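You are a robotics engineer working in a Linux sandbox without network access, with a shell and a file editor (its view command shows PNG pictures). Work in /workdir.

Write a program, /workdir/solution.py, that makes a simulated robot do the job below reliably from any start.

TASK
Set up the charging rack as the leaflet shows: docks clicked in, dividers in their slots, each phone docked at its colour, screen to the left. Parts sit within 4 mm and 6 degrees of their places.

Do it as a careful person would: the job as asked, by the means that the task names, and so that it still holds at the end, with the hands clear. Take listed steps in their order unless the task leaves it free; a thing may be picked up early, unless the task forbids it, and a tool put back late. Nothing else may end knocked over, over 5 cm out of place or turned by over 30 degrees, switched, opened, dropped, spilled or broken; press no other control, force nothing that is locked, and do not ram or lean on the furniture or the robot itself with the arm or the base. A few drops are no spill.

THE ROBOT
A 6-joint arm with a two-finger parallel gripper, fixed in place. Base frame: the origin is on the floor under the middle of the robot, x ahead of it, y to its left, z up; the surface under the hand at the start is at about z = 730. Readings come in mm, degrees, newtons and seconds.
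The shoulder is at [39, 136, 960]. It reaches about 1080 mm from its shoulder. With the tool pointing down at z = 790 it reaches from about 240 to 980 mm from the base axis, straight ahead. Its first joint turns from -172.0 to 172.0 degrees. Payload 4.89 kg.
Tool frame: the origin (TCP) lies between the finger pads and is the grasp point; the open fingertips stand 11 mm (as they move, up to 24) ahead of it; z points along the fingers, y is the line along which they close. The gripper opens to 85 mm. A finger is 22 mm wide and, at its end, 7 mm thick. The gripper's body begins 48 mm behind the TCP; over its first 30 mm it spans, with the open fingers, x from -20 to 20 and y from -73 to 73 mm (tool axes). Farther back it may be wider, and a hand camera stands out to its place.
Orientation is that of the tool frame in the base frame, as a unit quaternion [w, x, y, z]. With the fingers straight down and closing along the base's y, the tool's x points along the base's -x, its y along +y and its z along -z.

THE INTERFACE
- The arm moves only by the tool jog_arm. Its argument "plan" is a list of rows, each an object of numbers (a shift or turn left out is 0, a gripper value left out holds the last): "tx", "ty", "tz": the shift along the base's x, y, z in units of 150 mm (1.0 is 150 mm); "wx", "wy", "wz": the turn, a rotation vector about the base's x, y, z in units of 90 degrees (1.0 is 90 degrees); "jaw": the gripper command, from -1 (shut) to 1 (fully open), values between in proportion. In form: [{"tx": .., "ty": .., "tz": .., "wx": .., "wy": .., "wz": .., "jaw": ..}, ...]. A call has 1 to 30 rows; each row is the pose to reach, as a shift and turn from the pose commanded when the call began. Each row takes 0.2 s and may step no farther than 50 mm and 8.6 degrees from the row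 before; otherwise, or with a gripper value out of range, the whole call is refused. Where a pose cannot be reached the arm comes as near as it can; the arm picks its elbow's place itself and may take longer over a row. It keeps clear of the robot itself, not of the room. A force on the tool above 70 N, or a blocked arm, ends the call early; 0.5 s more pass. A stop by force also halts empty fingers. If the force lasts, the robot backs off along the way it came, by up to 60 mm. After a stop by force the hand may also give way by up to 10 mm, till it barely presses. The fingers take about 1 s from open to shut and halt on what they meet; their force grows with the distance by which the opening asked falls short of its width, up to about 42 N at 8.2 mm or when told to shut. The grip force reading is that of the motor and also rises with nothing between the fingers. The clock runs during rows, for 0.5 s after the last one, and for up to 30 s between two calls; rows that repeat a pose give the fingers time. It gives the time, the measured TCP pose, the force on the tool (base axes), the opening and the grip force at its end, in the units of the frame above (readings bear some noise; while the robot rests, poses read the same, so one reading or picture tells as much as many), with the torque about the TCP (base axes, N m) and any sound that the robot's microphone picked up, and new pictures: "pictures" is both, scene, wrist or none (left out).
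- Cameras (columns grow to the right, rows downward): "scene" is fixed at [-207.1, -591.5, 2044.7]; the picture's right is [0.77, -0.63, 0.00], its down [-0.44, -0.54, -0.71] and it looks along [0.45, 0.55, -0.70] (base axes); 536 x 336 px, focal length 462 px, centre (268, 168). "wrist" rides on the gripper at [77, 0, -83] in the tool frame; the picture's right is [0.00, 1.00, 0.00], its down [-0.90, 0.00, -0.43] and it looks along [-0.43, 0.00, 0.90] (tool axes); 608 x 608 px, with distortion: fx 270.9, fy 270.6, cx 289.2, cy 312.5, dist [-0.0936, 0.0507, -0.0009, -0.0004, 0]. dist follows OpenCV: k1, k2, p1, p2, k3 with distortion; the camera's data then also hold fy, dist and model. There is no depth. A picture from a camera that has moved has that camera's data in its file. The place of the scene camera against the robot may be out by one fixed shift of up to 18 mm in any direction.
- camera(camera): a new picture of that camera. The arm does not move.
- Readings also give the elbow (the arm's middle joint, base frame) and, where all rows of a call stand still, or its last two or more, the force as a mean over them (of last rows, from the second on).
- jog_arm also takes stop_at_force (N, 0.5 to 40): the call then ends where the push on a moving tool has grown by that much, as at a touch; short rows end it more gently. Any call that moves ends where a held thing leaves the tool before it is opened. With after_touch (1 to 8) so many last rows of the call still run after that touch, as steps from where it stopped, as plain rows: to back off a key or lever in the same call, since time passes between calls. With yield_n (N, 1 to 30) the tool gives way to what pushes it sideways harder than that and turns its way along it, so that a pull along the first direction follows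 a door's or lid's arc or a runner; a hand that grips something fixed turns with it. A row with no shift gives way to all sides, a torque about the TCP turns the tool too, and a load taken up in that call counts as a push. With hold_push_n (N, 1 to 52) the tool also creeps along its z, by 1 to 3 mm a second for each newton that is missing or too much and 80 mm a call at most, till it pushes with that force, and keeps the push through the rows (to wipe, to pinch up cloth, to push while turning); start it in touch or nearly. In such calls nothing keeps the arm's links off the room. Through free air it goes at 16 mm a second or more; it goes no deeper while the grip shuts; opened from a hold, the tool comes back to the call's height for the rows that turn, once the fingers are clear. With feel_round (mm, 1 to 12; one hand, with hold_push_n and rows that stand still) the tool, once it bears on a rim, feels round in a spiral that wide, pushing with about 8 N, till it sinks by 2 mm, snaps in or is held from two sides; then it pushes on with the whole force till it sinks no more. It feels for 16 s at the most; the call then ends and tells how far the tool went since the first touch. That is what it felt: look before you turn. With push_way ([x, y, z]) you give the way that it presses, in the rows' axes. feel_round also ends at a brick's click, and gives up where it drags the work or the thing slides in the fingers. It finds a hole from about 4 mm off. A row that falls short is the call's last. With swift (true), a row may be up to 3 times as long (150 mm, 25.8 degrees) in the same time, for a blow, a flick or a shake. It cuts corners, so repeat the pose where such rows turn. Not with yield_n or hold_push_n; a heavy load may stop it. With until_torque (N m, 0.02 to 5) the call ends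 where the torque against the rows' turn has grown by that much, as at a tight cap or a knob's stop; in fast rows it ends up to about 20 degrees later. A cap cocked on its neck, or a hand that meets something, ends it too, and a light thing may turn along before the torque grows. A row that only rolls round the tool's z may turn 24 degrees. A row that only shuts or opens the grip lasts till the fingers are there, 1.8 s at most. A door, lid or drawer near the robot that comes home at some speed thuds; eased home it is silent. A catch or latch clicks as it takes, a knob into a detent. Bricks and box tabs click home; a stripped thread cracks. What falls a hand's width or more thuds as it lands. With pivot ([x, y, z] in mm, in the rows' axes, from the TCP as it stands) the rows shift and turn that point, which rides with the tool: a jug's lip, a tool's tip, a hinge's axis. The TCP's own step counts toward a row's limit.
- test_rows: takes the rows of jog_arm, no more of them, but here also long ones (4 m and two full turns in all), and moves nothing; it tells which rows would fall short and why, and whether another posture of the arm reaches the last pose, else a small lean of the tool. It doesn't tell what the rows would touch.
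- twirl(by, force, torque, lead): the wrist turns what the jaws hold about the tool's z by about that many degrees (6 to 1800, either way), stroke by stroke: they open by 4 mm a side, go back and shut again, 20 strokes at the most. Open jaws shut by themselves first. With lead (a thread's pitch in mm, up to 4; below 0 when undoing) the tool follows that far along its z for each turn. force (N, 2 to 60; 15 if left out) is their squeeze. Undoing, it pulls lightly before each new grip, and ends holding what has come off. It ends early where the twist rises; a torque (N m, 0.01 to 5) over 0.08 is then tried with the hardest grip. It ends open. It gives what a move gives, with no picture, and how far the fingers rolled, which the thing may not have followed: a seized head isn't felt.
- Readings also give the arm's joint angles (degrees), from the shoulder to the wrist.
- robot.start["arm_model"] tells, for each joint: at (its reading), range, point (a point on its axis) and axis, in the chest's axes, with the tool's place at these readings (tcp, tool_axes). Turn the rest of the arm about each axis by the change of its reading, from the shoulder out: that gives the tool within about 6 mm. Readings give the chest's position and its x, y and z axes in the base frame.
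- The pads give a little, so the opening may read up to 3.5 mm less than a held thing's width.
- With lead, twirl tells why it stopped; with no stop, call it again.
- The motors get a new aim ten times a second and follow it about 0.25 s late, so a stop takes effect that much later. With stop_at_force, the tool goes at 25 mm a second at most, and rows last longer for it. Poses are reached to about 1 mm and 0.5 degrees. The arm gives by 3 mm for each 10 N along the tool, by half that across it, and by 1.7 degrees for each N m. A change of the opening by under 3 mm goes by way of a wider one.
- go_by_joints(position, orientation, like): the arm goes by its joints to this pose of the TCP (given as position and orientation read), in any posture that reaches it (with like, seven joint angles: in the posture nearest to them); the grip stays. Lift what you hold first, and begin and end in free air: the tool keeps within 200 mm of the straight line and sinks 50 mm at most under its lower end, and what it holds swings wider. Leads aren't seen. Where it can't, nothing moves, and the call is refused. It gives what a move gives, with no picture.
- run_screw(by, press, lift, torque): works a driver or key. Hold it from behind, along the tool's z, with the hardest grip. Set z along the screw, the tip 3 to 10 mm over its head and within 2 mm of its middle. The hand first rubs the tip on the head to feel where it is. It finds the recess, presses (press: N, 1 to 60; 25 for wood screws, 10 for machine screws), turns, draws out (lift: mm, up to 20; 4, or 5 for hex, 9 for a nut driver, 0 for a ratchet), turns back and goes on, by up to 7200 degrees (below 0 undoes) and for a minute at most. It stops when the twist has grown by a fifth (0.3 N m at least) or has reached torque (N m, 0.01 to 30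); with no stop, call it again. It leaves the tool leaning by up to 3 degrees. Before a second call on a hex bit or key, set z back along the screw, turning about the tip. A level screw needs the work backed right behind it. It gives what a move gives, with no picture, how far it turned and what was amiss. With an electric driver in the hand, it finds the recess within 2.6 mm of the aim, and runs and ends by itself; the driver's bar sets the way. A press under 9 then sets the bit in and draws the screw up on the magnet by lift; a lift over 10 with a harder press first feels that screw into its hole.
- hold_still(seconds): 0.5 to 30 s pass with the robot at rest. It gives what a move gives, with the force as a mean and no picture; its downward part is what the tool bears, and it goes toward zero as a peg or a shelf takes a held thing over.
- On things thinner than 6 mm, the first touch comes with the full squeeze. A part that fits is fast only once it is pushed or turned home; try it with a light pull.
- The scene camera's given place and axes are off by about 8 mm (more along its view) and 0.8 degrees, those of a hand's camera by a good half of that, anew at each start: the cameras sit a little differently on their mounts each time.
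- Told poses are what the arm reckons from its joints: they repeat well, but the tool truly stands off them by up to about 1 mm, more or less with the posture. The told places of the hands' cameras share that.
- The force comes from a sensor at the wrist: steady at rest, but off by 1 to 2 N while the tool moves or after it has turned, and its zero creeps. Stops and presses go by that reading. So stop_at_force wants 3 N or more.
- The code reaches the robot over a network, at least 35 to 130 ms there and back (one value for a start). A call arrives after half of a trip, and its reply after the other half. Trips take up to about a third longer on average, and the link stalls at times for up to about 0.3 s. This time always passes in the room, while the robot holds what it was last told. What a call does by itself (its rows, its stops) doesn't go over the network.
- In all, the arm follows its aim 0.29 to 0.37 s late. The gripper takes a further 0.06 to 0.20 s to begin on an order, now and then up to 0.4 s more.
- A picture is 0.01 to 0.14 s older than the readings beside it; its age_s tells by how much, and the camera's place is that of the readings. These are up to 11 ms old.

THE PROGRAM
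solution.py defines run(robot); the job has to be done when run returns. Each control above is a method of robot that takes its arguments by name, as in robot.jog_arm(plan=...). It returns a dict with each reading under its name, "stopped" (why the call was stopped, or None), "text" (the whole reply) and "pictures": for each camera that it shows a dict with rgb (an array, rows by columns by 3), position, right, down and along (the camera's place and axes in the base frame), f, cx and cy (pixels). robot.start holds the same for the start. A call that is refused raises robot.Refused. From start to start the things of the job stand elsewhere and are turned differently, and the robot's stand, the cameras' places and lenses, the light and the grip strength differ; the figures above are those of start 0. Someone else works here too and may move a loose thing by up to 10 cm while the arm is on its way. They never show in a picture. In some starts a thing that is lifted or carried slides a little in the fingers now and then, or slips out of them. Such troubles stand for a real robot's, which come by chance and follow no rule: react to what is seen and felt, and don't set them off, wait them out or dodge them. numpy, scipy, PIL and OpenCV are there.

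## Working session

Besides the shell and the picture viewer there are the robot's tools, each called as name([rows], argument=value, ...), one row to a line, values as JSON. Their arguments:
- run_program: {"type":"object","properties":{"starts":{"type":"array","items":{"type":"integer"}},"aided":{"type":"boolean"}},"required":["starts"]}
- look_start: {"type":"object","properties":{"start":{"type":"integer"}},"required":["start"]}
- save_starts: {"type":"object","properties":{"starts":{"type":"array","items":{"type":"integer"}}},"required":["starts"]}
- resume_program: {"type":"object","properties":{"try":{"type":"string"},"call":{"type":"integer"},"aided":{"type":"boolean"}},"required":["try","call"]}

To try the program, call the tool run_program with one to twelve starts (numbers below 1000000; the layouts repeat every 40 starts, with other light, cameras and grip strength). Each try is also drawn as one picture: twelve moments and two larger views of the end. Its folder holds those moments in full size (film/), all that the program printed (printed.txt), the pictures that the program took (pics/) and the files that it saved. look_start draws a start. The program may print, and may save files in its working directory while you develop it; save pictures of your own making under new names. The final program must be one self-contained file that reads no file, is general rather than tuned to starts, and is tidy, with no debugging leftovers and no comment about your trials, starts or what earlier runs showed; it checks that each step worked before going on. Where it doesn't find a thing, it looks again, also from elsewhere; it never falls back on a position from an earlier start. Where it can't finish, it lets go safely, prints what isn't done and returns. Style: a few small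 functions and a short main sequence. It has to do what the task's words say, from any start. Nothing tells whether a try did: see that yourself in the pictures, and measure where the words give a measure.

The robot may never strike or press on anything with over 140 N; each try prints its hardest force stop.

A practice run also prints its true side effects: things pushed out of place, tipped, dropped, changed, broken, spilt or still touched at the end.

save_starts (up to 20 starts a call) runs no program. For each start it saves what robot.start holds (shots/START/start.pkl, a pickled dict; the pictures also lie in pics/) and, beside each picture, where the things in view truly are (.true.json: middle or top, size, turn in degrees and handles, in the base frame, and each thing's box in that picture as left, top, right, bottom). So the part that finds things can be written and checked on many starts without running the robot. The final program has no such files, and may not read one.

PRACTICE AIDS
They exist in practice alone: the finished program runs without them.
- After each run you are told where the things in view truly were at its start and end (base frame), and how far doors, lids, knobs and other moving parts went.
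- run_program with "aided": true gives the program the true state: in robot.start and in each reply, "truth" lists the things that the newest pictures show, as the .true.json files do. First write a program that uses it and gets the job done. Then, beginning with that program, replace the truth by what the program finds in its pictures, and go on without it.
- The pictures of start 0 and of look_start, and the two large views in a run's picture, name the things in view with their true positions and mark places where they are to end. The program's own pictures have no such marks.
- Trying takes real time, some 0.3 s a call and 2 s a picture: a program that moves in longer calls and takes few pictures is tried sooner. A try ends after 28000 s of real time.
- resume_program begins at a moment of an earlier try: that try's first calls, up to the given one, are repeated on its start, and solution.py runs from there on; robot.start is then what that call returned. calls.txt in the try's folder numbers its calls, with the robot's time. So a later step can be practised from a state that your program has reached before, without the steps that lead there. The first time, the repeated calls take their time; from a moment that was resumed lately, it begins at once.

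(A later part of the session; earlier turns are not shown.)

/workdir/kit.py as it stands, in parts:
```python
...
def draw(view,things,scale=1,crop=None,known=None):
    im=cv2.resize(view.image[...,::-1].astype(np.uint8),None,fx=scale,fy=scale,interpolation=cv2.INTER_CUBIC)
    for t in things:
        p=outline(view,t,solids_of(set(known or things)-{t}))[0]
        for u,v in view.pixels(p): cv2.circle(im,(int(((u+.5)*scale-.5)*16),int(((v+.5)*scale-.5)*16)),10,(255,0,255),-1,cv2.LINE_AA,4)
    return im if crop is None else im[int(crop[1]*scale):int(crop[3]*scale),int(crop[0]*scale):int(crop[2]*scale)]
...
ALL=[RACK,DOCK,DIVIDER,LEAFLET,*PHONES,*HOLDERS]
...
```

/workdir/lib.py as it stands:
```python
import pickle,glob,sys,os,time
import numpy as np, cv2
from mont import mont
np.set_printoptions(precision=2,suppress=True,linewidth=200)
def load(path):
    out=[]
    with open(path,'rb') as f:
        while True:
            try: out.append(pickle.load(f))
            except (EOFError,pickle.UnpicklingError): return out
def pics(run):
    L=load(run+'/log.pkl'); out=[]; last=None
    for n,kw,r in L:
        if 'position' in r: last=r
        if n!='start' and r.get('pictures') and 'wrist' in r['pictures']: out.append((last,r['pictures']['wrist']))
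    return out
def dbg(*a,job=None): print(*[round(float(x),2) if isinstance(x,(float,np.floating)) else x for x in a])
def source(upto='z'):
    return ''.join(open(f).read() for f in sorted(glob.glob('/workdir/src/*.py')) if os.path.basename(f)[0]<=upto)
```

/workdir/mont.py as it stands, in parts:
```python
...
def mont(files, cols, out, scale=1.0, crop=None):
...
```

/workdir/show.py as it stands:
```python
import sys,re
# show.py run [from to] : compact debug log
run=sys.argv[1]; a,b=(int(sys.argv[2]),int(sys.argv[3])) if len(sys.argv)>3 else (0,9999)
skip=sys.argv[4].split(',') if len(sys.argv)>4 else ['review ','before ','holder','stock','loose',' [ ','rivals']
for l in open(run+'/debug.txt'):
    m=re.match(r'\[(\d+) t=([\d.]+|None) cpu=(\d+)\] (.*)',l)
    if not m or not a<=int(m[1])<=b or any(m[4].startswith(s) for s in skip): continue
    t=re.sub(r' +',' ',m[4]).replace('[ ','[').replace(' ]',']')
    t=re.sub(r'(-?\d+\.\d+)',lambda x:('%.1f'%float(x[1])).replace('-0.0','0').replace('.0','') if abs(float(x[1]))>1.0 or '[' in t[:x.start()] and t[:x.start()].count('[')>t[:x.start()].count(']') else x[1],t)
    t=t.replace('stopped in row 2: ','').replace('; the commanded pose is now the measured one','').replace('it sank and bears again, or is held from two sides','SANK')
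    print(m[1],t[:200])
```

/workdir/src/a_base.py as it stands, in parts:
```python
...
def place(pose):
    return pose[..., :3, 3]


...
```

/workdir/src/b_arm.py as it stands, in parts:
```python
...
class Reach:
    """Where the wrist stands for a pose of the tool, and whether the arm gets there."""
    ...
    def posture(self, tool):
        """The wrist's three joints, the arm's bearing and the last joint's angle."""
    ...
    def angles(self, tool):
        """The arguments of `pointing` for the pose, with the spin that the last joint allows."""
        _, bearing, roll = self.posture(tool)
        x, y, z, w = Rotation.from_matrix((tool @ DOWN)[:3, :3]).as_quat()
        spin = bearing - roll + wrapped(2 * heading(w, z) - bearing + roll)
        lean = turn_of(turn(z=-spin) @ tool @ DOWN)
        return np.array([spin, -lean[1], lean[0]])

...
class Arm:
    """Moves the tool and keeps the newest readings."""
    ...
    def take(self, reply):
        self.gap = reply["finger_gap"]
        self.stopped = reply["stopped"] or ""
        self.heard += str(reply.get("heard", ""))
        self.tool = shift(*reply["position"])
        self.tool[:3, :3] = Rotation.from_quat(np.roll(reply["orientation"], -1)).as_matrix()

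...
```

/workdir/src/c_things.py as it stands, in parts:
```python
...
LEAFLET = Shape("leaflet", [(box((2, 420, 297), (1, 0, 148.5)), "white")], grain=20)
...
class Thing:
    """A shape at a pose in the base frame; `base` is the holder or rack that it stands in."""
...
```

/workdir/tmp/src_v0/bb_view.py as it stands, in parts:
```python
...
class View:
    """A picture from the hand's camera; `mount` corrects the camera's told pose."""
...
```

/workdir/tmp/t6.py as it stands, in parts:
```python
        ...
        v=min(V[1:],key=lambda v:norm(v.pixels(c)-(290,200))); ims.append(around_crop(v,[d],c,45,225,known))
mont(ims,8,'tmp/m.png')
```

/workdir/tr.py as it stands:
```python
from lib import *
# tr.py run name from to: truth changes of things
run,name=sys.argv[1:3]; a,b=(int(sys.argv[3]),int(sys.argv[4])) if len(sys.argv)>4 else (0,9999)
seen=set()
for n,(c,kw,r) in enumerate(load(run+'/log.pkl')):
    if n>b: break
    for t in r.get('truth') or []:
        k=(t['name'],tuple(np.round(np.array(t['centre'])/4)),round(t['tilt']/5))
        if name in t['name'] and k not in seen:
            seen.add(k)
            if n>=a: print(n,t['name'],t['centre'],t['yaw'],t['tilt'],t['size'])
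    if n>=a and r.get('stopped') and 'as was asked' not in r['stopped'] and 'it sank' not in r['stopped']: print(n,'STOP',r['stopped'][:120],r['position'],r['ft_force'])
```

```bash
cd /workdir && tail -qn1 runs/011*/debug.txt | cut -c1-60; python show.py runs/011_start157 0 330 | grep -v "^[0-9]* \(gripped\|at hover\)" | cut -c1-150
```

```text
[659 t=1556.0 cpu=395] reviewed
[558 t=1443.0 cpu=338] reviewed
[676 t=1640.7 cpu=378] reviewed
[786 t=1987.9 cpu=427] reviewed
3 rack 0.97
15 calibrated [1.7 5 -6.5 -0.2 0.1 -0.1] [680.2 420.4 751.7 0.1 0 0.1] 0.21 2518
15 labels ['red phone', 'blue phone', 'green phone', 'yellow phone', 'white phone', 'purple phone']
25 survey
25 grasp dock [901.2 577.8 739.8] False 66 82 [0. 18.8 -21.3] [180 -35.4 3.3] [-90. -45. 0.]
27 at pick dock [901.8 577.5 737.8 71 75.2 62.8] 0.61 0.93
34 lowered 6 [-1.2 1.7 0.1 0.1 0.4 -0.2] 
36 grasp dock [481.4 420.1 740.7] True 66 82 [0. 7.8 11] [90.3 -60.1 -0.2] [90.1 30.1 0]
39 at pick dock [481.4 417.3 738 1.6 -115.8 -136.9] 0.6 0.97
45 held 0.59 [-2.5 -0.3 2.4 -0.1 0.5 0.2]
47 lowered 6 [-0.1 0.2 7.8 -0.2 0.1 0.1] 
48 felt [-7.6 0.7 7.7 -0.5 0 0.7] 
49 lowered 22 [-8.4 1.2 5.5 -0.5 -0.1 0.8] 
52 held 0.57 [-3.5 0 -2.8 0.1 2.6 -0.1]
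54 lowered 6 [-0.5 -0.4 7.8 -0.5 -0.3 -0.1] 
55 felt [-0.3 -4.6 7.5 -0.3 -0.1 0.7] 
56 lowered 22 [-1.8 -4.7 5.6 -1 0.1 0.9] 
59 held 0.45 [-1.2 -0.2 -3.9 0.1 -1 0.]
61 lowered 6 [-0.8 -0.2 8.8 -0.2 0.2 -0.2] 
62 felt [-5.7 -0.7 8.8 -0.4 0.3 0] 
63 lowered 22 [-5.9 -0.9 6.8 -0.6 0.6 0.1] 
64 TROUBLE the dock does not go in
66 lowered 6 [0.4 -1.3 -0.5 -0.1 0.3 0.1] 
79 reviewed
79 grasp dock [481 417. 736.5] True 66 82 [0. 10.8 16.2] [91.4 -50.4 -0.2] [90 30 0]
81 at pick dock [480.5 419.6 736.6 2.8 -113.7 -138.1] 0.5 0.91
87 held 0.58 [-1.3 0 1.4 -0.1 1.5 0.1]
89 lowered 6 [-0.1 -0.6 7.9 0.1 0 0.1] 
90 felt [-0.9 -4.8 7.6 -0.2 -0.3 0.3] 
91 lowered 22 [-1.4 -5.2 6.1 -0.2 -0. 0.4] 
94 held 0.59 [-3.9 -0.3 -2.7 0.1 2.6 0.]
96 lowered 6 [0 0 7.7 -0.1 0. -0.1] 
97 felt [-0.5 -4.2 7.3 -0.1 -0.2 0.5] 
98 lowered 22 [-0.8 -4.5 5.9 -0.4 0.1 0.6] 
101 held 0.45 [-2.6 -0.3 -4.3 0.2 -0.8 -0.2]
103 lowered 6 [-0.1 0.5 8.3 -0.3 0 -0.1] 
104 felt [-1.4 -5.3 8. -0.6 -0.1 0] 
105 lowered 22 [-2.1 -4.9 5.6 -0.5 0.1 0.3] 
106 TROUBLE the dock does not go in
108 lowered 6 [0.5 -1.1 -0.6 -0.1 -0.4 0.1] 
121 reviewed
121 grasp dock [480 419.2 735.3] True 66 82 [0. 13.5 10.3] [-88.4 18.9 0.5] [-89.9 -60. 0]
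123 at pick dock [479.5 422.9 736.9 3.5 -113.3 -138.1] 0.43 0.95
129 held 0.75 [2.4 0.2 -2.2 0.1 -6.3 -0.2]
131 lowered 6 [-6 0.4 36.9 1.6 1.6 0.1] 
132 felt [-9.7 -0.6 39.7 1.3 3 0.1] the arm was blocked (forearm on something outside)
133 lowered 22 [-13.2 -2.2 42.3 1 4 0.1] 
136 held 0.91 [0.4 -0.1 0.6 0.1 -2.2 -0.1]
138 lowered 6 [-10 -5.7 64.5 0.8 2.2 0] 
139 felt [-10.4 -10.7 64.8 0.5 3.4 -0.1] the arm was blocked (forearm on something outside)
140 lowered 22 [-10.9 -17 65.8 0.1 4.6 -0.1] 
142 TROUBLE the hand was stopped: stopped in row 8: the arm was blocked (forearm on something outside)
144 lowered 6 [-0.3 3.1 0.8 0.3 0.3 -0.1] 
156 reviewed
156 grasp dock [479.8 423.1 740] True 66 82 [0. 5.3 17.4] [92.2 -64 -1.2] [90.1 15 0]
158 at pick dock [479.9 423.9 737.9 2.2 -111.7 -138.5] 0.56 0.96
164 held 0.62 [0.5 -0.1 -0.4 -0.1 4.9 0.1]
166 lowered 6 [-0.6 -0.3 8.5 0. -0.1 0.2] 
167 felt [-0.3 -1.3 -0.2 -0.6 -0.3 0] SANK
168 lowered 22 [-0.2 -1 -0.5 -1.3 -0.3 0] 
171 held 0.7 [-0.1 -0.1 -0.3 0.1 1.1 -0.1]
173 lowered 6 [0.2 0.3 8.9 -0.3 0.2 0.1] 
174 felt [0 0.1 -0.8 -2.2 0 0.2] SANK
175 lowered 22 [0.1 0.4 -0.9 -2.8 0.1 0.1] snap
177 grasp dock [788.7 584.2 752.2] True 18 34 [-1.9 0. 21.3] [68.6 4.9 -0.9] [0.1 5 0]
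179 at pick dock [789 584.7 750.7 -0.2 -0.4 68.4] 0.98 0.97
185 held 0.83 [-1.3 -0.3 0.3 -0.1 -0.1 0]
187 lowered 6 [1.1 -0.1 -1.3 -0.3 -0.2 -0.2] snap
188 lowered 22 [1.1 -0.1 -1.4 -0.2 -0.1 -0.2] snap
190 grasp dock [846 232.5 751.6] True 18 34 [0. -0. 14.4] [-21.5 -0.3 0.6] [0.1 0 0]
192 at pick dock [846.3 232.6 750.7 -0.3 -0.1 158.4] 0.9 0.98
198 held 0.86 [-0.5 -0.2 0.8 0.1 -0.7 -0.2]
200 lowered 6 [-0.2 0.1 8.1 0.5 0.2 -0.1] 
201 felt [-1 0. -1.4 0.1 0.9 0.] SANK
202 lowered 22 [-1 0. -1.4 0.1 0.9 0.] snap
204 grasp dock [836.9 509.8 760.3] True 18 34 [1.3 -0. 15.3] [-3.6 5 0] [0.2 5 -0.1]
206 at pick dock [837.1 509.7 760.4 0 -0.1 176.4] 0.91 0.98
212 held 0.79 [-0.6 0 1.2 0 0 0.1]
214 lowered 6 [-0.8 -0.1 -1.3 -0.1 0.1 0.1] snap
215 lowered 22 [-0.7 -0.1 -1.3 0 0.1 0.1] snap
217 grasp dock [834 459.8 760.4] True 18 34 [0. -0. 15.9] [-3.5 0. 0] [0.2 0 -0.1]
219 at pick dock [834.1 459.8 760.3 -0.1 -0.2 176.4] 0.94 0.98
225 held 0.83 [-0.5 -0.4 1.1 -0.2 -0. 0.3]
227 lowered 6 [-0.8 0.3 -1.2 0 0.4 -0.1] snap
228 lowered 22 [-0.8 0.3 -1.2 0 0.4 -0.3] snap
230 grasp dock [831 409.9 760.2] True 18 34 [0. -0. 15.9] [-3.6 0 0.1] [0.2 0 -0.1]
232 at pick dock [830.9 410 760.5 -0.1 -0.4 176.4] 0.95 0.98
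238 held 0.79 [-0.8 -0.3 1.4 0 -0.1 -0.1]
240 lowered 6 [-0.7 0.5 -0.9 0.2 0.1 -0.1] snap
241 lowered 22 [-0.6 0.5 -0.9 0.2 0.1 -0.1] snap
253 reviewed
253 grasp divider [765.7 148.9 765.7] True 4 20 [0. -0. 34.4] [-75.3 0 0] [0.2 0 -0.1]
255 at pick divider [766.1 145.2 765.1 -0.1 -0.1 105.6] 0.46 0.89
261 held 0.45 [0.3 0 -0.8 -0.2 1. -0.1]
263 lowered 6 [-0.6 -0.4 13.2 0.3 0.1 -0.1] 
264 felt [0.9 -0.2 0.8 -0.8 -1.6 0] SANK
265 lowered 22 [0.8 -0.4 0.7 -0.8 -1.6 0] 
267 grasp divider [735.3 136.6 765] True 4 20 [0. -0. 34.4] [-74.4 0 0.1] [0.1 0 -0.1]
269 at pick divider [735.3 136.7 765 -0.1 -0.1 105.7] 0.49 0.9
275 held 0.44 [0.9 -0.6 -1.2 -0.7 1.5 -0.7]
277 lowered 6 [-0.1 -0.4 13 0.4 0.3 0.3] 
278 felt [2.6 -0.3 0.4 0.6 -2.2 0.7] SANK
279 lowered 22 [2.4 -0.7 0.3 0.6 -2.2 0.7] 
281 grasp divider [704.5 128 764.9] True 4 20 [0. -0. 34.4] [-74.3 -0. 0.1] [0.1 0 0]
283 at pick divider [704.4 128. 764.7 -0.1 -0.2 105.7] 0.46 0.9
289 held 0.33 [0.8 -0.8 -1.7 -0.4 0.5 -0.9]
291 lowered 6 [-0.8 -0.6 13.4 -0.1 0.1 0.4] 
292 felt [0.8 0 0.9 0.3 -0.2 0.6] SANK
293 lowered 22 [0.4 -0.4 0.7 0.3 -0.2 0.6] 
295 grasp divider [673.6 119.4 764.6] True 4 20 [0. -0. 34.4] [-74.3 0 0.2] [0.1 0 0]
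297 at pick divider [673.9 119.4 765.1 -0.2 -0.3 105.7] 0.5 0.42
303 held 0.38 [1.1 -0.6 -2 -0.4 1.5 -0.8]
305 lowered 6 [-0.3 0.1 13.3 -0.1 0 0.1] 
306 felt [-3.7 1.1 11.9 -0.6 0.6 -0.6] 
307 lowered 22 [-3.2 0.6 8.3 -0.3 0.1 -0.3] 
310 held 0.28 [0.3 0.4 -3. -0. -0.4 -0.5]
312 lowered 6 [-0.3 -0.1 10 -0.1 0.3 0.3] 
313 felt [1.6 0.6 8.7 -0.5 0.7 0.6] 
314 lowered 22 [1.4 0.2 8.9 -0.5 0.5 0.7] 
317 held 0.31 [0.5 -0.3 -1.1 -0.1 0.3 -0.7]
319 lowered 6 [-0.1 -0.2 10.6 0.1 0.5 0.6] 
320 felt [4.6 2 9.6 -2.5 0.8 1.2] 
321 lowered 22 [4.3 1.4 9.1 -2.7 0.8 1.3] 
322 TROUBLE the divider does not go in
324 lowered 6 [-0.1 -0.9 23.3 -0.2 -0.2 -0.2] 
```

```bash
cd /workdir && cat >> kit.py <<'E'
class Run:
    def __init__(s,name):
        s.dir=name if os.path.isdir(name) else glob.glob('runs/*'+name)[-1]
        s.L=load(s.dir+'/log.pkl'); s.S=load(s.dir+'/state.pkl'); s.reach=Reach(s.L[0][2])
    def arm(s,n):
        a=Arm.__new__(Arm); a.heard=''; a.reach=s.reach
        while 'position' not in s.L[n][2]: n-=1
        a.take(s.L[n][2]); return a
    def state(s,n,tag=None):
        c=[x for x in s.S if x[0]<=n and (tag is None or x[1].startswith(tag))][-1]
        T=[Thing(ALL[k],p) for k,p,b in c[3]]
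        for t,(k,p,b) in zip(T,c[3]): t.base=None if b is None else T[b]
        return T,(None if c[4] is None else T[c[4]]),c[2],c[5]
    def view(s,n):
        a=s.arm(n); return View(s.L[n][2]['pictures']['wrist'],s.S[0][2],a.tool,a.gap)
    def shots(s,a,b): return [n for n in range(a,min(b+1,len(s.L))) if s.L[n][0]=='camera']
    def truth(s,n): return s.L[n][2].get('truth') or []
E
cat > pv.py <<'E'
from kit import *
# pv.py run n n n ... : pictures with the model's outline
R=Run(sys.argv[1]); ims=[]
for n in sys.argv[2:]:
    v=R.view(int(n.rstrip('r'))); T=R.state(int(n.rstrip('r')))[0]
    v.image=np.clip(255*(v.image/255)**0.7,0,255)
    im=draw(v,[] if n.endswith('r') else [t for t in T if t.shape is not LEAFLET],1.2,(60,60,520,440),T)
    cv2.putText(im,n,(5,20),0,0.6,(0,255,255),2); ims.append(im)
mont(ims,min(3,len(ims)),'tmp/m.png')
E
./py pv.py 011_start157 297 303 303r 39 45 45r; ./py tr.py runs/011_start157 dock 25 145 | tail -22;  ./py tr.py runs/011_start157 divider 1 330 | cut -c1-70 | head -20
```

```text
130 STOP stopped in row 3: the arm was blocked (forearm on something outside); the commanded pose is now the measured one [681.6, 532.3, 806.4] [-3.8, 0.4, 0.5]
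131 white dock [686.0, 544.0, 797.0] 91.0 6 [18.0, 66.0, 34.0]
131 STOP stopped in row 5: the arm was blocked (forearm on something outside); the commanded pose is now the measured one [686.0, 533.4, 808.7] [0.0, -0.2, -0.5]
132 white dock [690.0, 545.0, 800.0] 90.0 6 [18.0, 66.0, 34.0]
132 STOP stopped in row 2: the arm was blocked (forearm on something outside); the commanded pose is now the measured one [689.5, 534.4, 811.4] [-0.6, -0.4, -1.1]
133 white dock [694.0, 546.0, 803.0] 90.0 7 [18.0, 66.0, 34.0]
133 STOP stopped in row 5: the arm was blocked (forearm on something outside); the commanded pose is now the measured one [692.8, 535.9, 813.9] [0.1, 0.2, -0.3]
135 white dock [680.0, 539.0, 803.0] 91.0 5 [18.0, 66.0, 34.0]
137 white dock [687.0, 544.0, 822.0] 91.0 4 [18.0, 66.0, 34.0]
137 STOP stopped in row 3: the arm was blocked (forearm on something outside); the commanded pose is now the measured one [686.2, 533.4, 833.2] [0.2, -0.3, -0.4]
138 white dock [690.0, 550.0, 825.0] 91.0 4 [18.0, 66.0, 34.0]
138 STOP stopped in row 7: the arm was blocked (forearm on something outside); the commanded pose is now the measured one [689.7, 538.5, 836.4] [0.3, 0.6, 0.2]
139 white dock [691.0, 555.0, 826.0] 90.0 4 [18.0, 66.0, 34.0]
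139 STOP stopped in row 2: the arm was blocked (forearm on something outside); the commanded pose is now the measured one [689.9, 543.5, 836.6] [0.6, 0.0, -0.2]
140 white dock [691.0, 561.0, 827.0] 90.0 5 [18.0, 66.0, 34.0]
140 STOP stopped in row 7: the arm was blocked (forearm on something outside); the commanded pose is now the measured one [690.3, 549.8, 837.5] [-0.1, -0.1, 0.4]
141 white dock [689.0, 570.0, 828.0] 90.0 5 [18.0, 66.0, 34.0]
141 STOP stopped in row 7: the arm was blocked (forearm on something outside); the commanded pose is now the measured one [688.3, 558.4, 838.5] [-0.3, -0.3, -0.6]
142 white dock [683.0, 540.0, 831.0] 90.0 3 [18.0, 66.0, 34.0]
142 STOP stopped in row 8: the arm was blocked (forearm on something outside); the commanded pose is now the measured one [682.8, 529.0, 841.7] [-0.3, 0.4, -0.6]
143 white dock [480.0, 419.0, 779.0] 90.0 82 [18.0, 66.0, 34.0]
144 white dock [480.0, 419.0, 740.0] 90.0 81 [18.0, 66.0, 34.0]
130 STOP stopped in row 3: the arm was blocked (forearm on something o
131 black divider [643.0, 116.0, 766.0] 14.0 4 [4.0, 70.0, 62.0]
131 STOP stopped in row 5: the arm was blocked (forearm on something o
132 black divider [611.0, 108.0, 766.0] 15.0 0 [4.0, 70.0, 62.0]
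132 STOP stopped in row 2: the arm was blocked (forearm on something o
133 black divider [645.0, 117.0, 766.0] 14.0 9 [4.0, 70.0, 62.0]
133 black divider [766.0, 148.0, 766.0] 15.0 0 [4.0, 70.0, 62.0]
133 STOP stopped in row 5: the arm was blocked (forearm on something o
135 black divider [580.0, 94.0, 766.0] 15.0 0 [4.0, 70.0, 62.0]
135 black divider [611.0, 103.0, 766.0] 15.0 0 [4.0, 70.0, 62.0]
135 black divider [640.0, 110.0, 766.0] 16.0 3 [4.0, 70.0, 62.0]
135 black divider [673.0, 120.0, 766.0] 15.0 0 [4.0, 70.0, 62.0]
135 black divider [704.0, 128.0, 766.0] 15.0 0 [4.0, 70.0, 62.0]
135 black divider [734.0, 137.0, 766.0] 15.0 0 [4.0, 70.0, 62.0]
135 black divider [765.0, 146.0, 766.0] 15.0 0 [4.0, 70.0, 62.0]
137 black divider [643.0, 111.0, 766.0] 15.0 2 [4.0, 70.0, 62.0]
137 STOP stopped in row 3: the arm was blocked (forearm on something o
138 black divider [642.0, 111.0, 766.0] 16.0 0 [4.0, 70.0, 62.0]
138 black divider [674.0, 120.0, 766.0] 15.0 3 [4.0, 70.0, 62.0]
138 STOP stopped in row 7: the arm was blocked (forearm on something o
```

View /workdir/tmp/m.png

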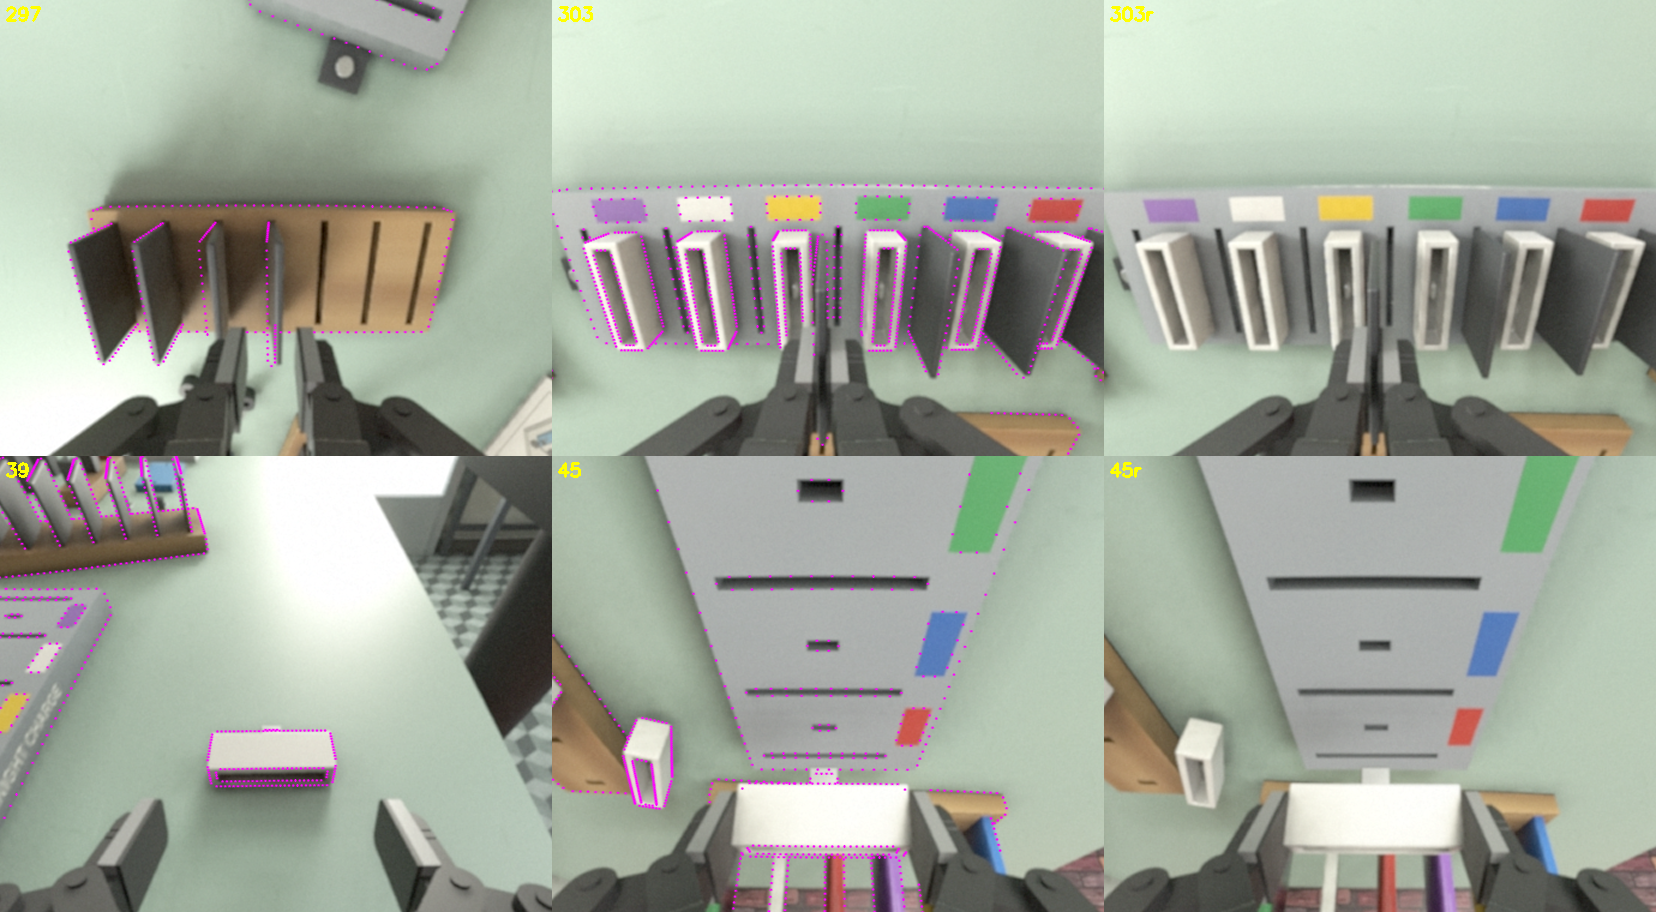

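```bash
cd /workdir && cat > tmp/v.py <<'E'
from kit import *
R=Run('011_start157')
m=R.L[0][2]['arm_model']; print(np.array(m['point']),np.array(m['axis']),m['at'],m['tcp'])
for n in (128,130,131,135,137,141):
    a=R.arm(n); print(n,place(a.tool),R.reach.angles(a.tool),R.reach.posture(a.tool)[0].round().tolist(),R.L[n][2]['elbow'],R.L[n][2]['joint angles'])
E
./py tmp/v.py; ls runs/011_start157/film
```

```text
[[ 60.    0.    0. ]
 [-54.6  76.9   0. ]
 [-54.6  76.9   0. ]
 [ 75.3  35.4 423.3]
 [290.7 356.4 357.7]
 [185.2 427.1 357.7]
 [241.  510.2 257.7]] [[ 0.    0.    1.  ]
 [-0.83  0.56  0.  ]
 [ 0.    0.    0.  ]
 [-0.83  0.56  0.  ]
 [ 0.83 -0.56  0.  ]
 [-0.56 -0.83 -0.  ]
 [ 0.    0.   -1.  ]] [56.14, 5.13, 0.0, 94.51, 99.68, 90.02, 56.08] [241.1, 510.2, 115.7]
128 [680.3 524.  816.7] [-89.63 -60.09   0.03] [[682.0, 314.0, 937.0], [594.0, 290.0, 896.0], [630.0, 161.0, 896.0]] [393.9, 100.9, 1203.1] [15.7, 55.2, 0.0, 86.4, 166.3, 33.3, 118.8]
130 [681.6 532.3 806.4] [-89.81 -64.46   0.45] [[681.0, 314.0, 911.0], [597.0, 290.0, 861.0], [634.0, 161.0, 861.0]] [409.9, 106.1, 1176.8] [15.7, 59.2, 0.0, 84.7, 173.8, 29.8, 123.1]
131 [686.  533.4 808.7] [-89.04 -64.73   1.83] [[683.0, 314.0, 912.0], [601.0, 291.0, 861.0], [637.0, 162.0, 861.0]] [411.1, 106.0, 1175.0] [15.7, 59.6, 0.0, 84.0, 174.5, 29.9, 123.0]
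135 [679.9 527.6 814.3] [-90.   -66.28  -0.09] [[680.0, 306.0, 912.0], [597.0, 284.0, 861.0], [632.0, 154.0, 861.0]] [410.0, 101.1, 1179.0] [15.1, 59.0, 0.0, 85.4, 174.7, 27.7, 123.6]
137 [686.2 533.4 833.2] [-89.61 -67.51   1.26] [[684.0, 310.0, 926.0], [603.0, 288.0, 870.0], [639.0, 159.0, 870.0]] [408.0, 102.0, 1182.0] [15.3, 58.5, 0.0, 84.2, 176.1, 27.3, 125.6]
141 [688.3 558.4 838.5] [-86.27 -68.51   7.23] [[679.0, 333.0, 926.0], [607.0, 310.0, 860.0], [647.0, 182.0, 860.0]] [411.9, 117.0, 1166.7] [17.3, 60.8, 0.0, 80.8, 182.5, 28.5, 128.6]
00_0s.png
01_49s.png
02_126s.png
03_209s.png
04_326s.png
05_496s.png
06_618s.png
07_872s.png
08_1196s.png
09_1475s.png
10_1724s.png
11_1988s.png
```

View /workdir/runs/011_start157/film.png

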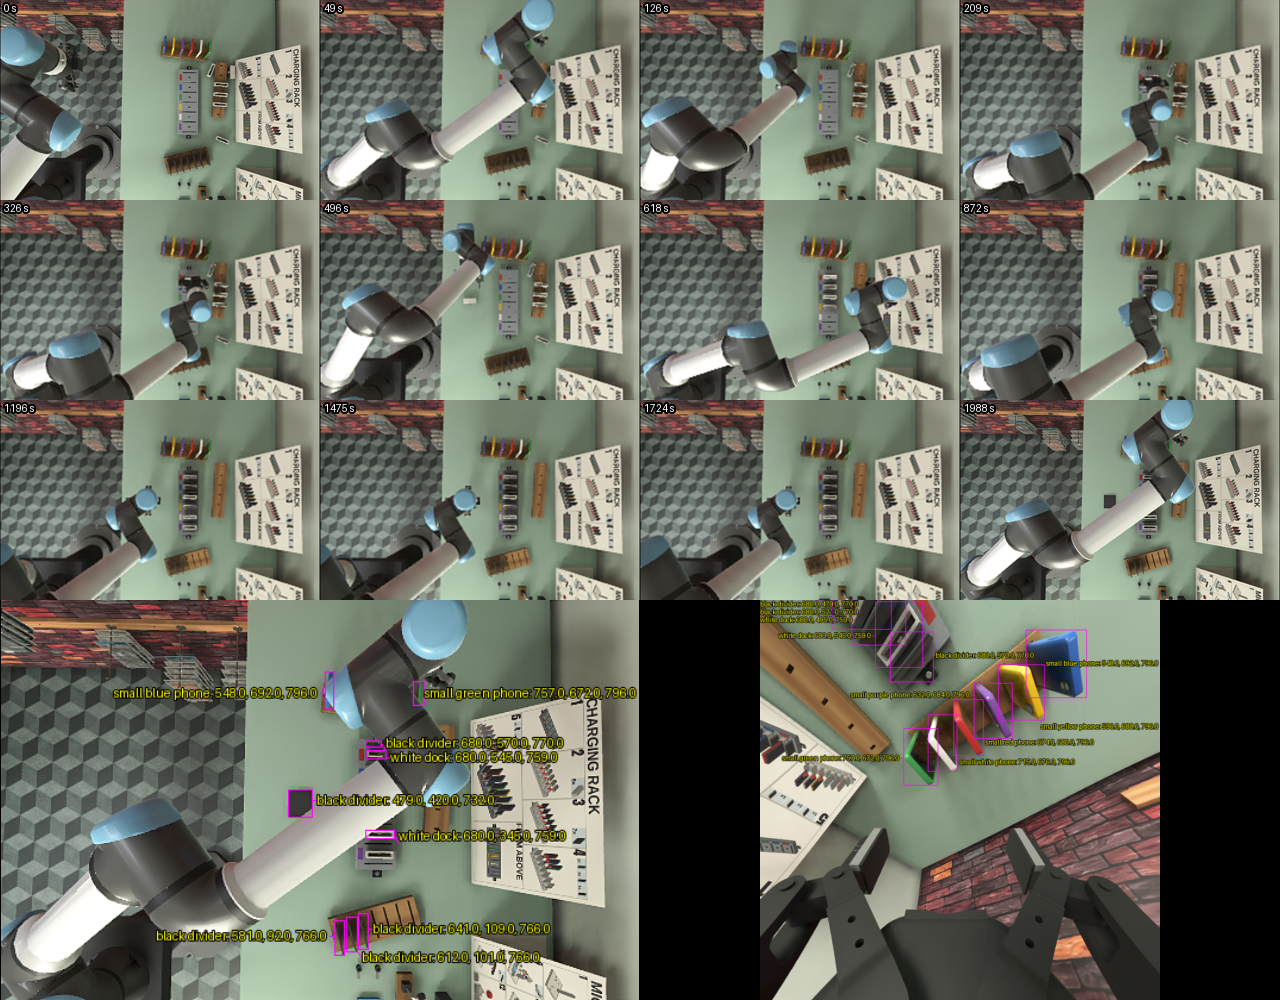

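```bash
cd /workdir && python show.py runs/011_start126 26 330 | grep -v "^[0-9]* \(gripped\|at hover\|lowered 22\|sits\)" | cut -c1-130 | head -90; ./py tr.py runs/011_start126 xx;  ./py tr.py runs/011_start139 xx
```

```text
28 at pick dock [863.1 624.8 738.4 40.8 115 100.8] 0.59 0.92
34 lowered 6 [-0.1 1.9 0.1 0 0.1 0.2] 
36 grasp dock [479.8 370.6 740.9] True 66 82 [0. 7.8 11] [180.2 -60 0.3] [90 30.1 0]
39 at pick dock [476.8 371.2 739 65.6 -65.5 -71.5] 0.74 0.97
46 held 0.47 [-2.1 0.6 3.1 0.1 1 -0.3]
48 lowered 6 [0 -0.2 7.8 -0.2 -0.3 -0.1] 
49 felt [0.4 -3.3 -1.9 -2.9 -0.1 0.1] SANK
52 grasp dock [836.9 506.1 760.6] True 18 34 [1.3 -0. 15.3] [-2.9 5. 0] [-0.1 5. 0]
54 at pick dock [837.6 506 760 0 -0.2 176.8] 0.91 0.98
60 held 0.87 [-0.7 0.3 0.9 -0.2 -0.5 0.1]
62 lowered 6 [-0.8 -0.3 -1.6 0.2 0.5 0.2] snap
65 grasp dock [834.8 456 759.9] True 18 34 [0. -0. 15.9] [-3.2 0 0.1] [-0.1 0 0]
67 at pick dock [835 456 760 -0. -0.3 176.9] 0.89 0.98
73 held 0.87 [-0.2 0.2 0.6 0 -0.1 -0.2]
75 lowered 6 [-0.7 -0.2 -0.9 -0.2 -0.1 -0.1] snap
78 grasp dock [832.3 406.1 759.9] True 18 34 [0. -0. 15.9] [-3.1 -0. 0.2] [-0.1 0. 0]
80 at pick dock [832.4 406 760 0 -0.3 176.9] 0.87 0.98
86 held 0.88 [-0.4 0.5 0.7 -0.1 -0.5 -0.2]
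88 lowered 6 [-1 -0.4 -1.3 -0.2 0.5 0.2] snap
91 grasp dock [829.7 356.1 759.8] True 18 34 [0. -0. 15.9] [-3.1 0. 0.2] [0 0. -0.1]
93 at pick dock [830.1 356.3 760 0 -0.2 176.9] 0.93 0.98
99 held 0.85 [0 0.3 0.5 0 0.3 -0.2]
101 lowered 6 [-0.7 -0.2 -0.9 -0.1 -0.1 0] snap
104 grasp dock [827.4 306.4 759.9] True 18 34 [0. -0. 15.9] [-3.1 0 0.1] [-0.1 0 0]
106 at pick dock [827.7 306 759.5 -0.1 -0.2 176.9] 0.94 0.98
112 held 0.81 [-0.2 0.3 0 0.1 -0. -0.1]
114 lowered 6 [-0.5 0.2 -0.3 -0.2 -0.3 0.1] snap
127 reviewed
127 grasp divider [591.7 58.4 765.6] True 4 20 [-0. 0. 34.4] [-98.5 0 0.] [-0.1 0 0]
130 at pick divider [591.9 57.7 765.3 -0.1 -0.1 -98.6] 0.71 0.9
136 held 0.3 [0.2 0.2 1. -0.4 -0.3 -0.1]
138 lowered 6 [0.8 0.1 -0.5 0.1 0.1 0.1] 
141 grasp divider [623.5 53 765.3] True 4 20 [-0. 0. 34.4] [-98.6 0.1 0] [-0.1 0. 0]
143 at pick divider [623.2 53 765.2 -0.1 -0.1 -98.6] 0.69 0.88
149 held 0.18 [0.5 0.7 0.9 -0.8 0.2 -0.1]
151 lowered 6 [0.8 0.2 15.5 0.1 -0. 0.3] 
152 felt [0 2 2.4 -0.4 0.1 0.2] SANK
155 grasp divider [654.8 48.2 765.2] True 4 20 [-0. 0. 34.4] [-98.6 0.1 0] [-0.1 -0. 0]
157 at pick divider [654.9 48 764.9 -0.2 -0.1 -98.6] 0.75 0.88
163 held 0.27 [0.2 0.7 0.7 -1.1 -0.4 0]
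165 lowered 6 [0.5 -0.3 12.4 0.2 0.1 0.5] 
166 felt [0.8 1.5 -1.1 1.2 -0.8 -0.2] SANK
169 grasp divider [686.5 43.2 764.9] True 4 20 [-0. 0. 34.4] [-98.6 0.2 0] [-0.1 0 0.1]
171 at pick divider [686.5 43.2 764.9 -0.2 -0.1 -98.6] 0.7 0.88
177 held 0.24 [0.1 0.6 0.2 -1 -0.5 -0.1]
179 lowered 6 [0.4 0.7 -0.9 0.6 -0.2 0.2] 
182 grasp divider [718.1 38.4 764.9] True 4 20 [-0. 0. 34.4] [-98.6 0.2 0] [0 0 0.1]
184 at pick divider [717.5 38.5 765 -0.3 0 -98.8] 0.73 0.86
190 held 0.32 [0.4 0.6 0.7 -1 0.2 0]
192 lowered 6 [0.5 0.8 -1.6 0.2 -0.1 -0.2] 
195 grasp divider [749.1 33.6 764.9] True 4 20 [-0. 0. 33.4] [-98.8 0.2 -0.2] [0 0 0.1]
197 at pick divider [748.7 34.1 765.3 -0.4 0.2 -99.] 0.75 0.88
203 held 0.32 [0.1 0.9 0.7 -1 -0.5 0.4]
205 lowered 6 [0.5 0.2 11.6 -0.3 -0.2 -0.1] 
206 felt [1 1.4 -1.6 0.9 -0.6 -0.7] SANK
209 grasp divider [780.3 29.1 765.1] True 4 20 [-0. 0. 33.4] [-99. 0.1 -0.3] [0 0 0.1]
211 at pick divider [779.9 29 765.2 -0.3 0.2 -98.9] 0.68 0.9
217 held 0.39 [0 0.4 0.6 -0.9 -0.4 0.1]
219 lowered 6 [0.2 0.4 -1.6 0.1 -0.2 0.3] 
232 reviewed
232 grasp divider [680 419.9 765] True 4 20 [-0. 0. 51.4] [1.7 -0.6 1] [0 0 0.1]
234 at pick divider [681.5 419.6 765.8 2.5 0.8 -0.7] 0.56 0.51
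240 held 0.35 [0 0.6 -1.5 -1.1 -0.1 -0.3]
242 lowered 6 [-0.1 -0.3 11.1 -0.3 0.2 -0.] 
243 felt [6.1 -2.3 9.8 0.2 0 0.] 
247 held 0.45 [0.2 -0.3 -2 -0.6 0.6 -0.5]
249 lowered 6 [0.5 0 11.8 0 -0.2 -0.1] 
250 felt [6.3 -1.3 10.4 0.2 -0.4 0] 
254 held 0.41 [-0.1 -0.1 -0.5 -0.1 -0.2 -0.2]
256 lowered 6 [-0.2 -0.8 11.2 -0.2 0 0.4] 
257 felt [5.7 -2.1 9.8 0.2 0 0] 
259 TROUBLE the divider does not go in
261 lowered 6 [-0.1 0.5 14.3 -0.2 0.2 0.1] 
273 reviewed
273 grasp divider [681.5 419.5 780.1] True 4 20 [-0. 0. 52.4] [-0.6 -1 2.3] [-0.1 0 0.1]
275 at pick divider [680.9 419.4 780 1.3 1.4 -0.4] 0.09 0.23
275 TROUBLE the divider has moved
293 reviewed
293 grasp divider [680.6 435.5 779.3] False 70 85 [0. 15.4 7.3] [90.1 4.8 -0.7] [-90. -5. -0.]
295 at pick divider [681.6 433.8 781 6.8 -109.4 -139.3] 0.35 0.74
302 lowered 6 [-0.1 2.2 0.3 0.1 0.1 -0.2] 
304 grasp divider [479.6 370.1 734.2] True 70 85 [0. 16.4 -34.8] [-89.8 39.9 -0.3] [-90.1 -50.1 0]
306 at pick divider [479.9 370.9 731.1 90 -1.9 -3.1] 0.46 0.84
310 TROUBLE the divider is not in the fingers
328 reviewed
328 grasp divider [480.1 379.5 730.9] False 70 85 [-0. -17.5 -6.] [-93.7 0.8 -1.2] [0. 0. 0.]
330 at pick divider [479.7 378.9 730.3 -89.2 2.8 -2.9] 0.94 0.98
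310 STOP stopped in row 10: the held thing left the tool; the commanded pose is now the measured one [482.3, 405.4, 785.8] [0.4, -0.2, 0.2]
356 STOP stopped in row 1: the force on the tool passed its limit at 70 N (the readings are from after the stop); the commanded p [487.0, 335.6, 757.7] [1.1, -0.7, 1.6]
440 STOP stopped in row 5: the held thing left the tool; the commanded pose is now the measured one [474.0, 370.1, 759.6] [-0.7, 0.4, -0.1]
265 STOP stopped in row 1: the held thing left the tool; the commanded pose is now the measured one [526.4, 271.1, 757.4] [-2.2, -2.8, 14.3]
608 STOP stopped in row 1: the force on the tool passed its limit at 70 N (the readings are from after the stop); the commanded p [526.4, 270.3, 757.7] [-0.6, -1.2, 0.3]
```

```bash
cd /workdir && ./py pv.py 011_start120 17r 27r 33r 41 61 67
```

```text
(no output)
```

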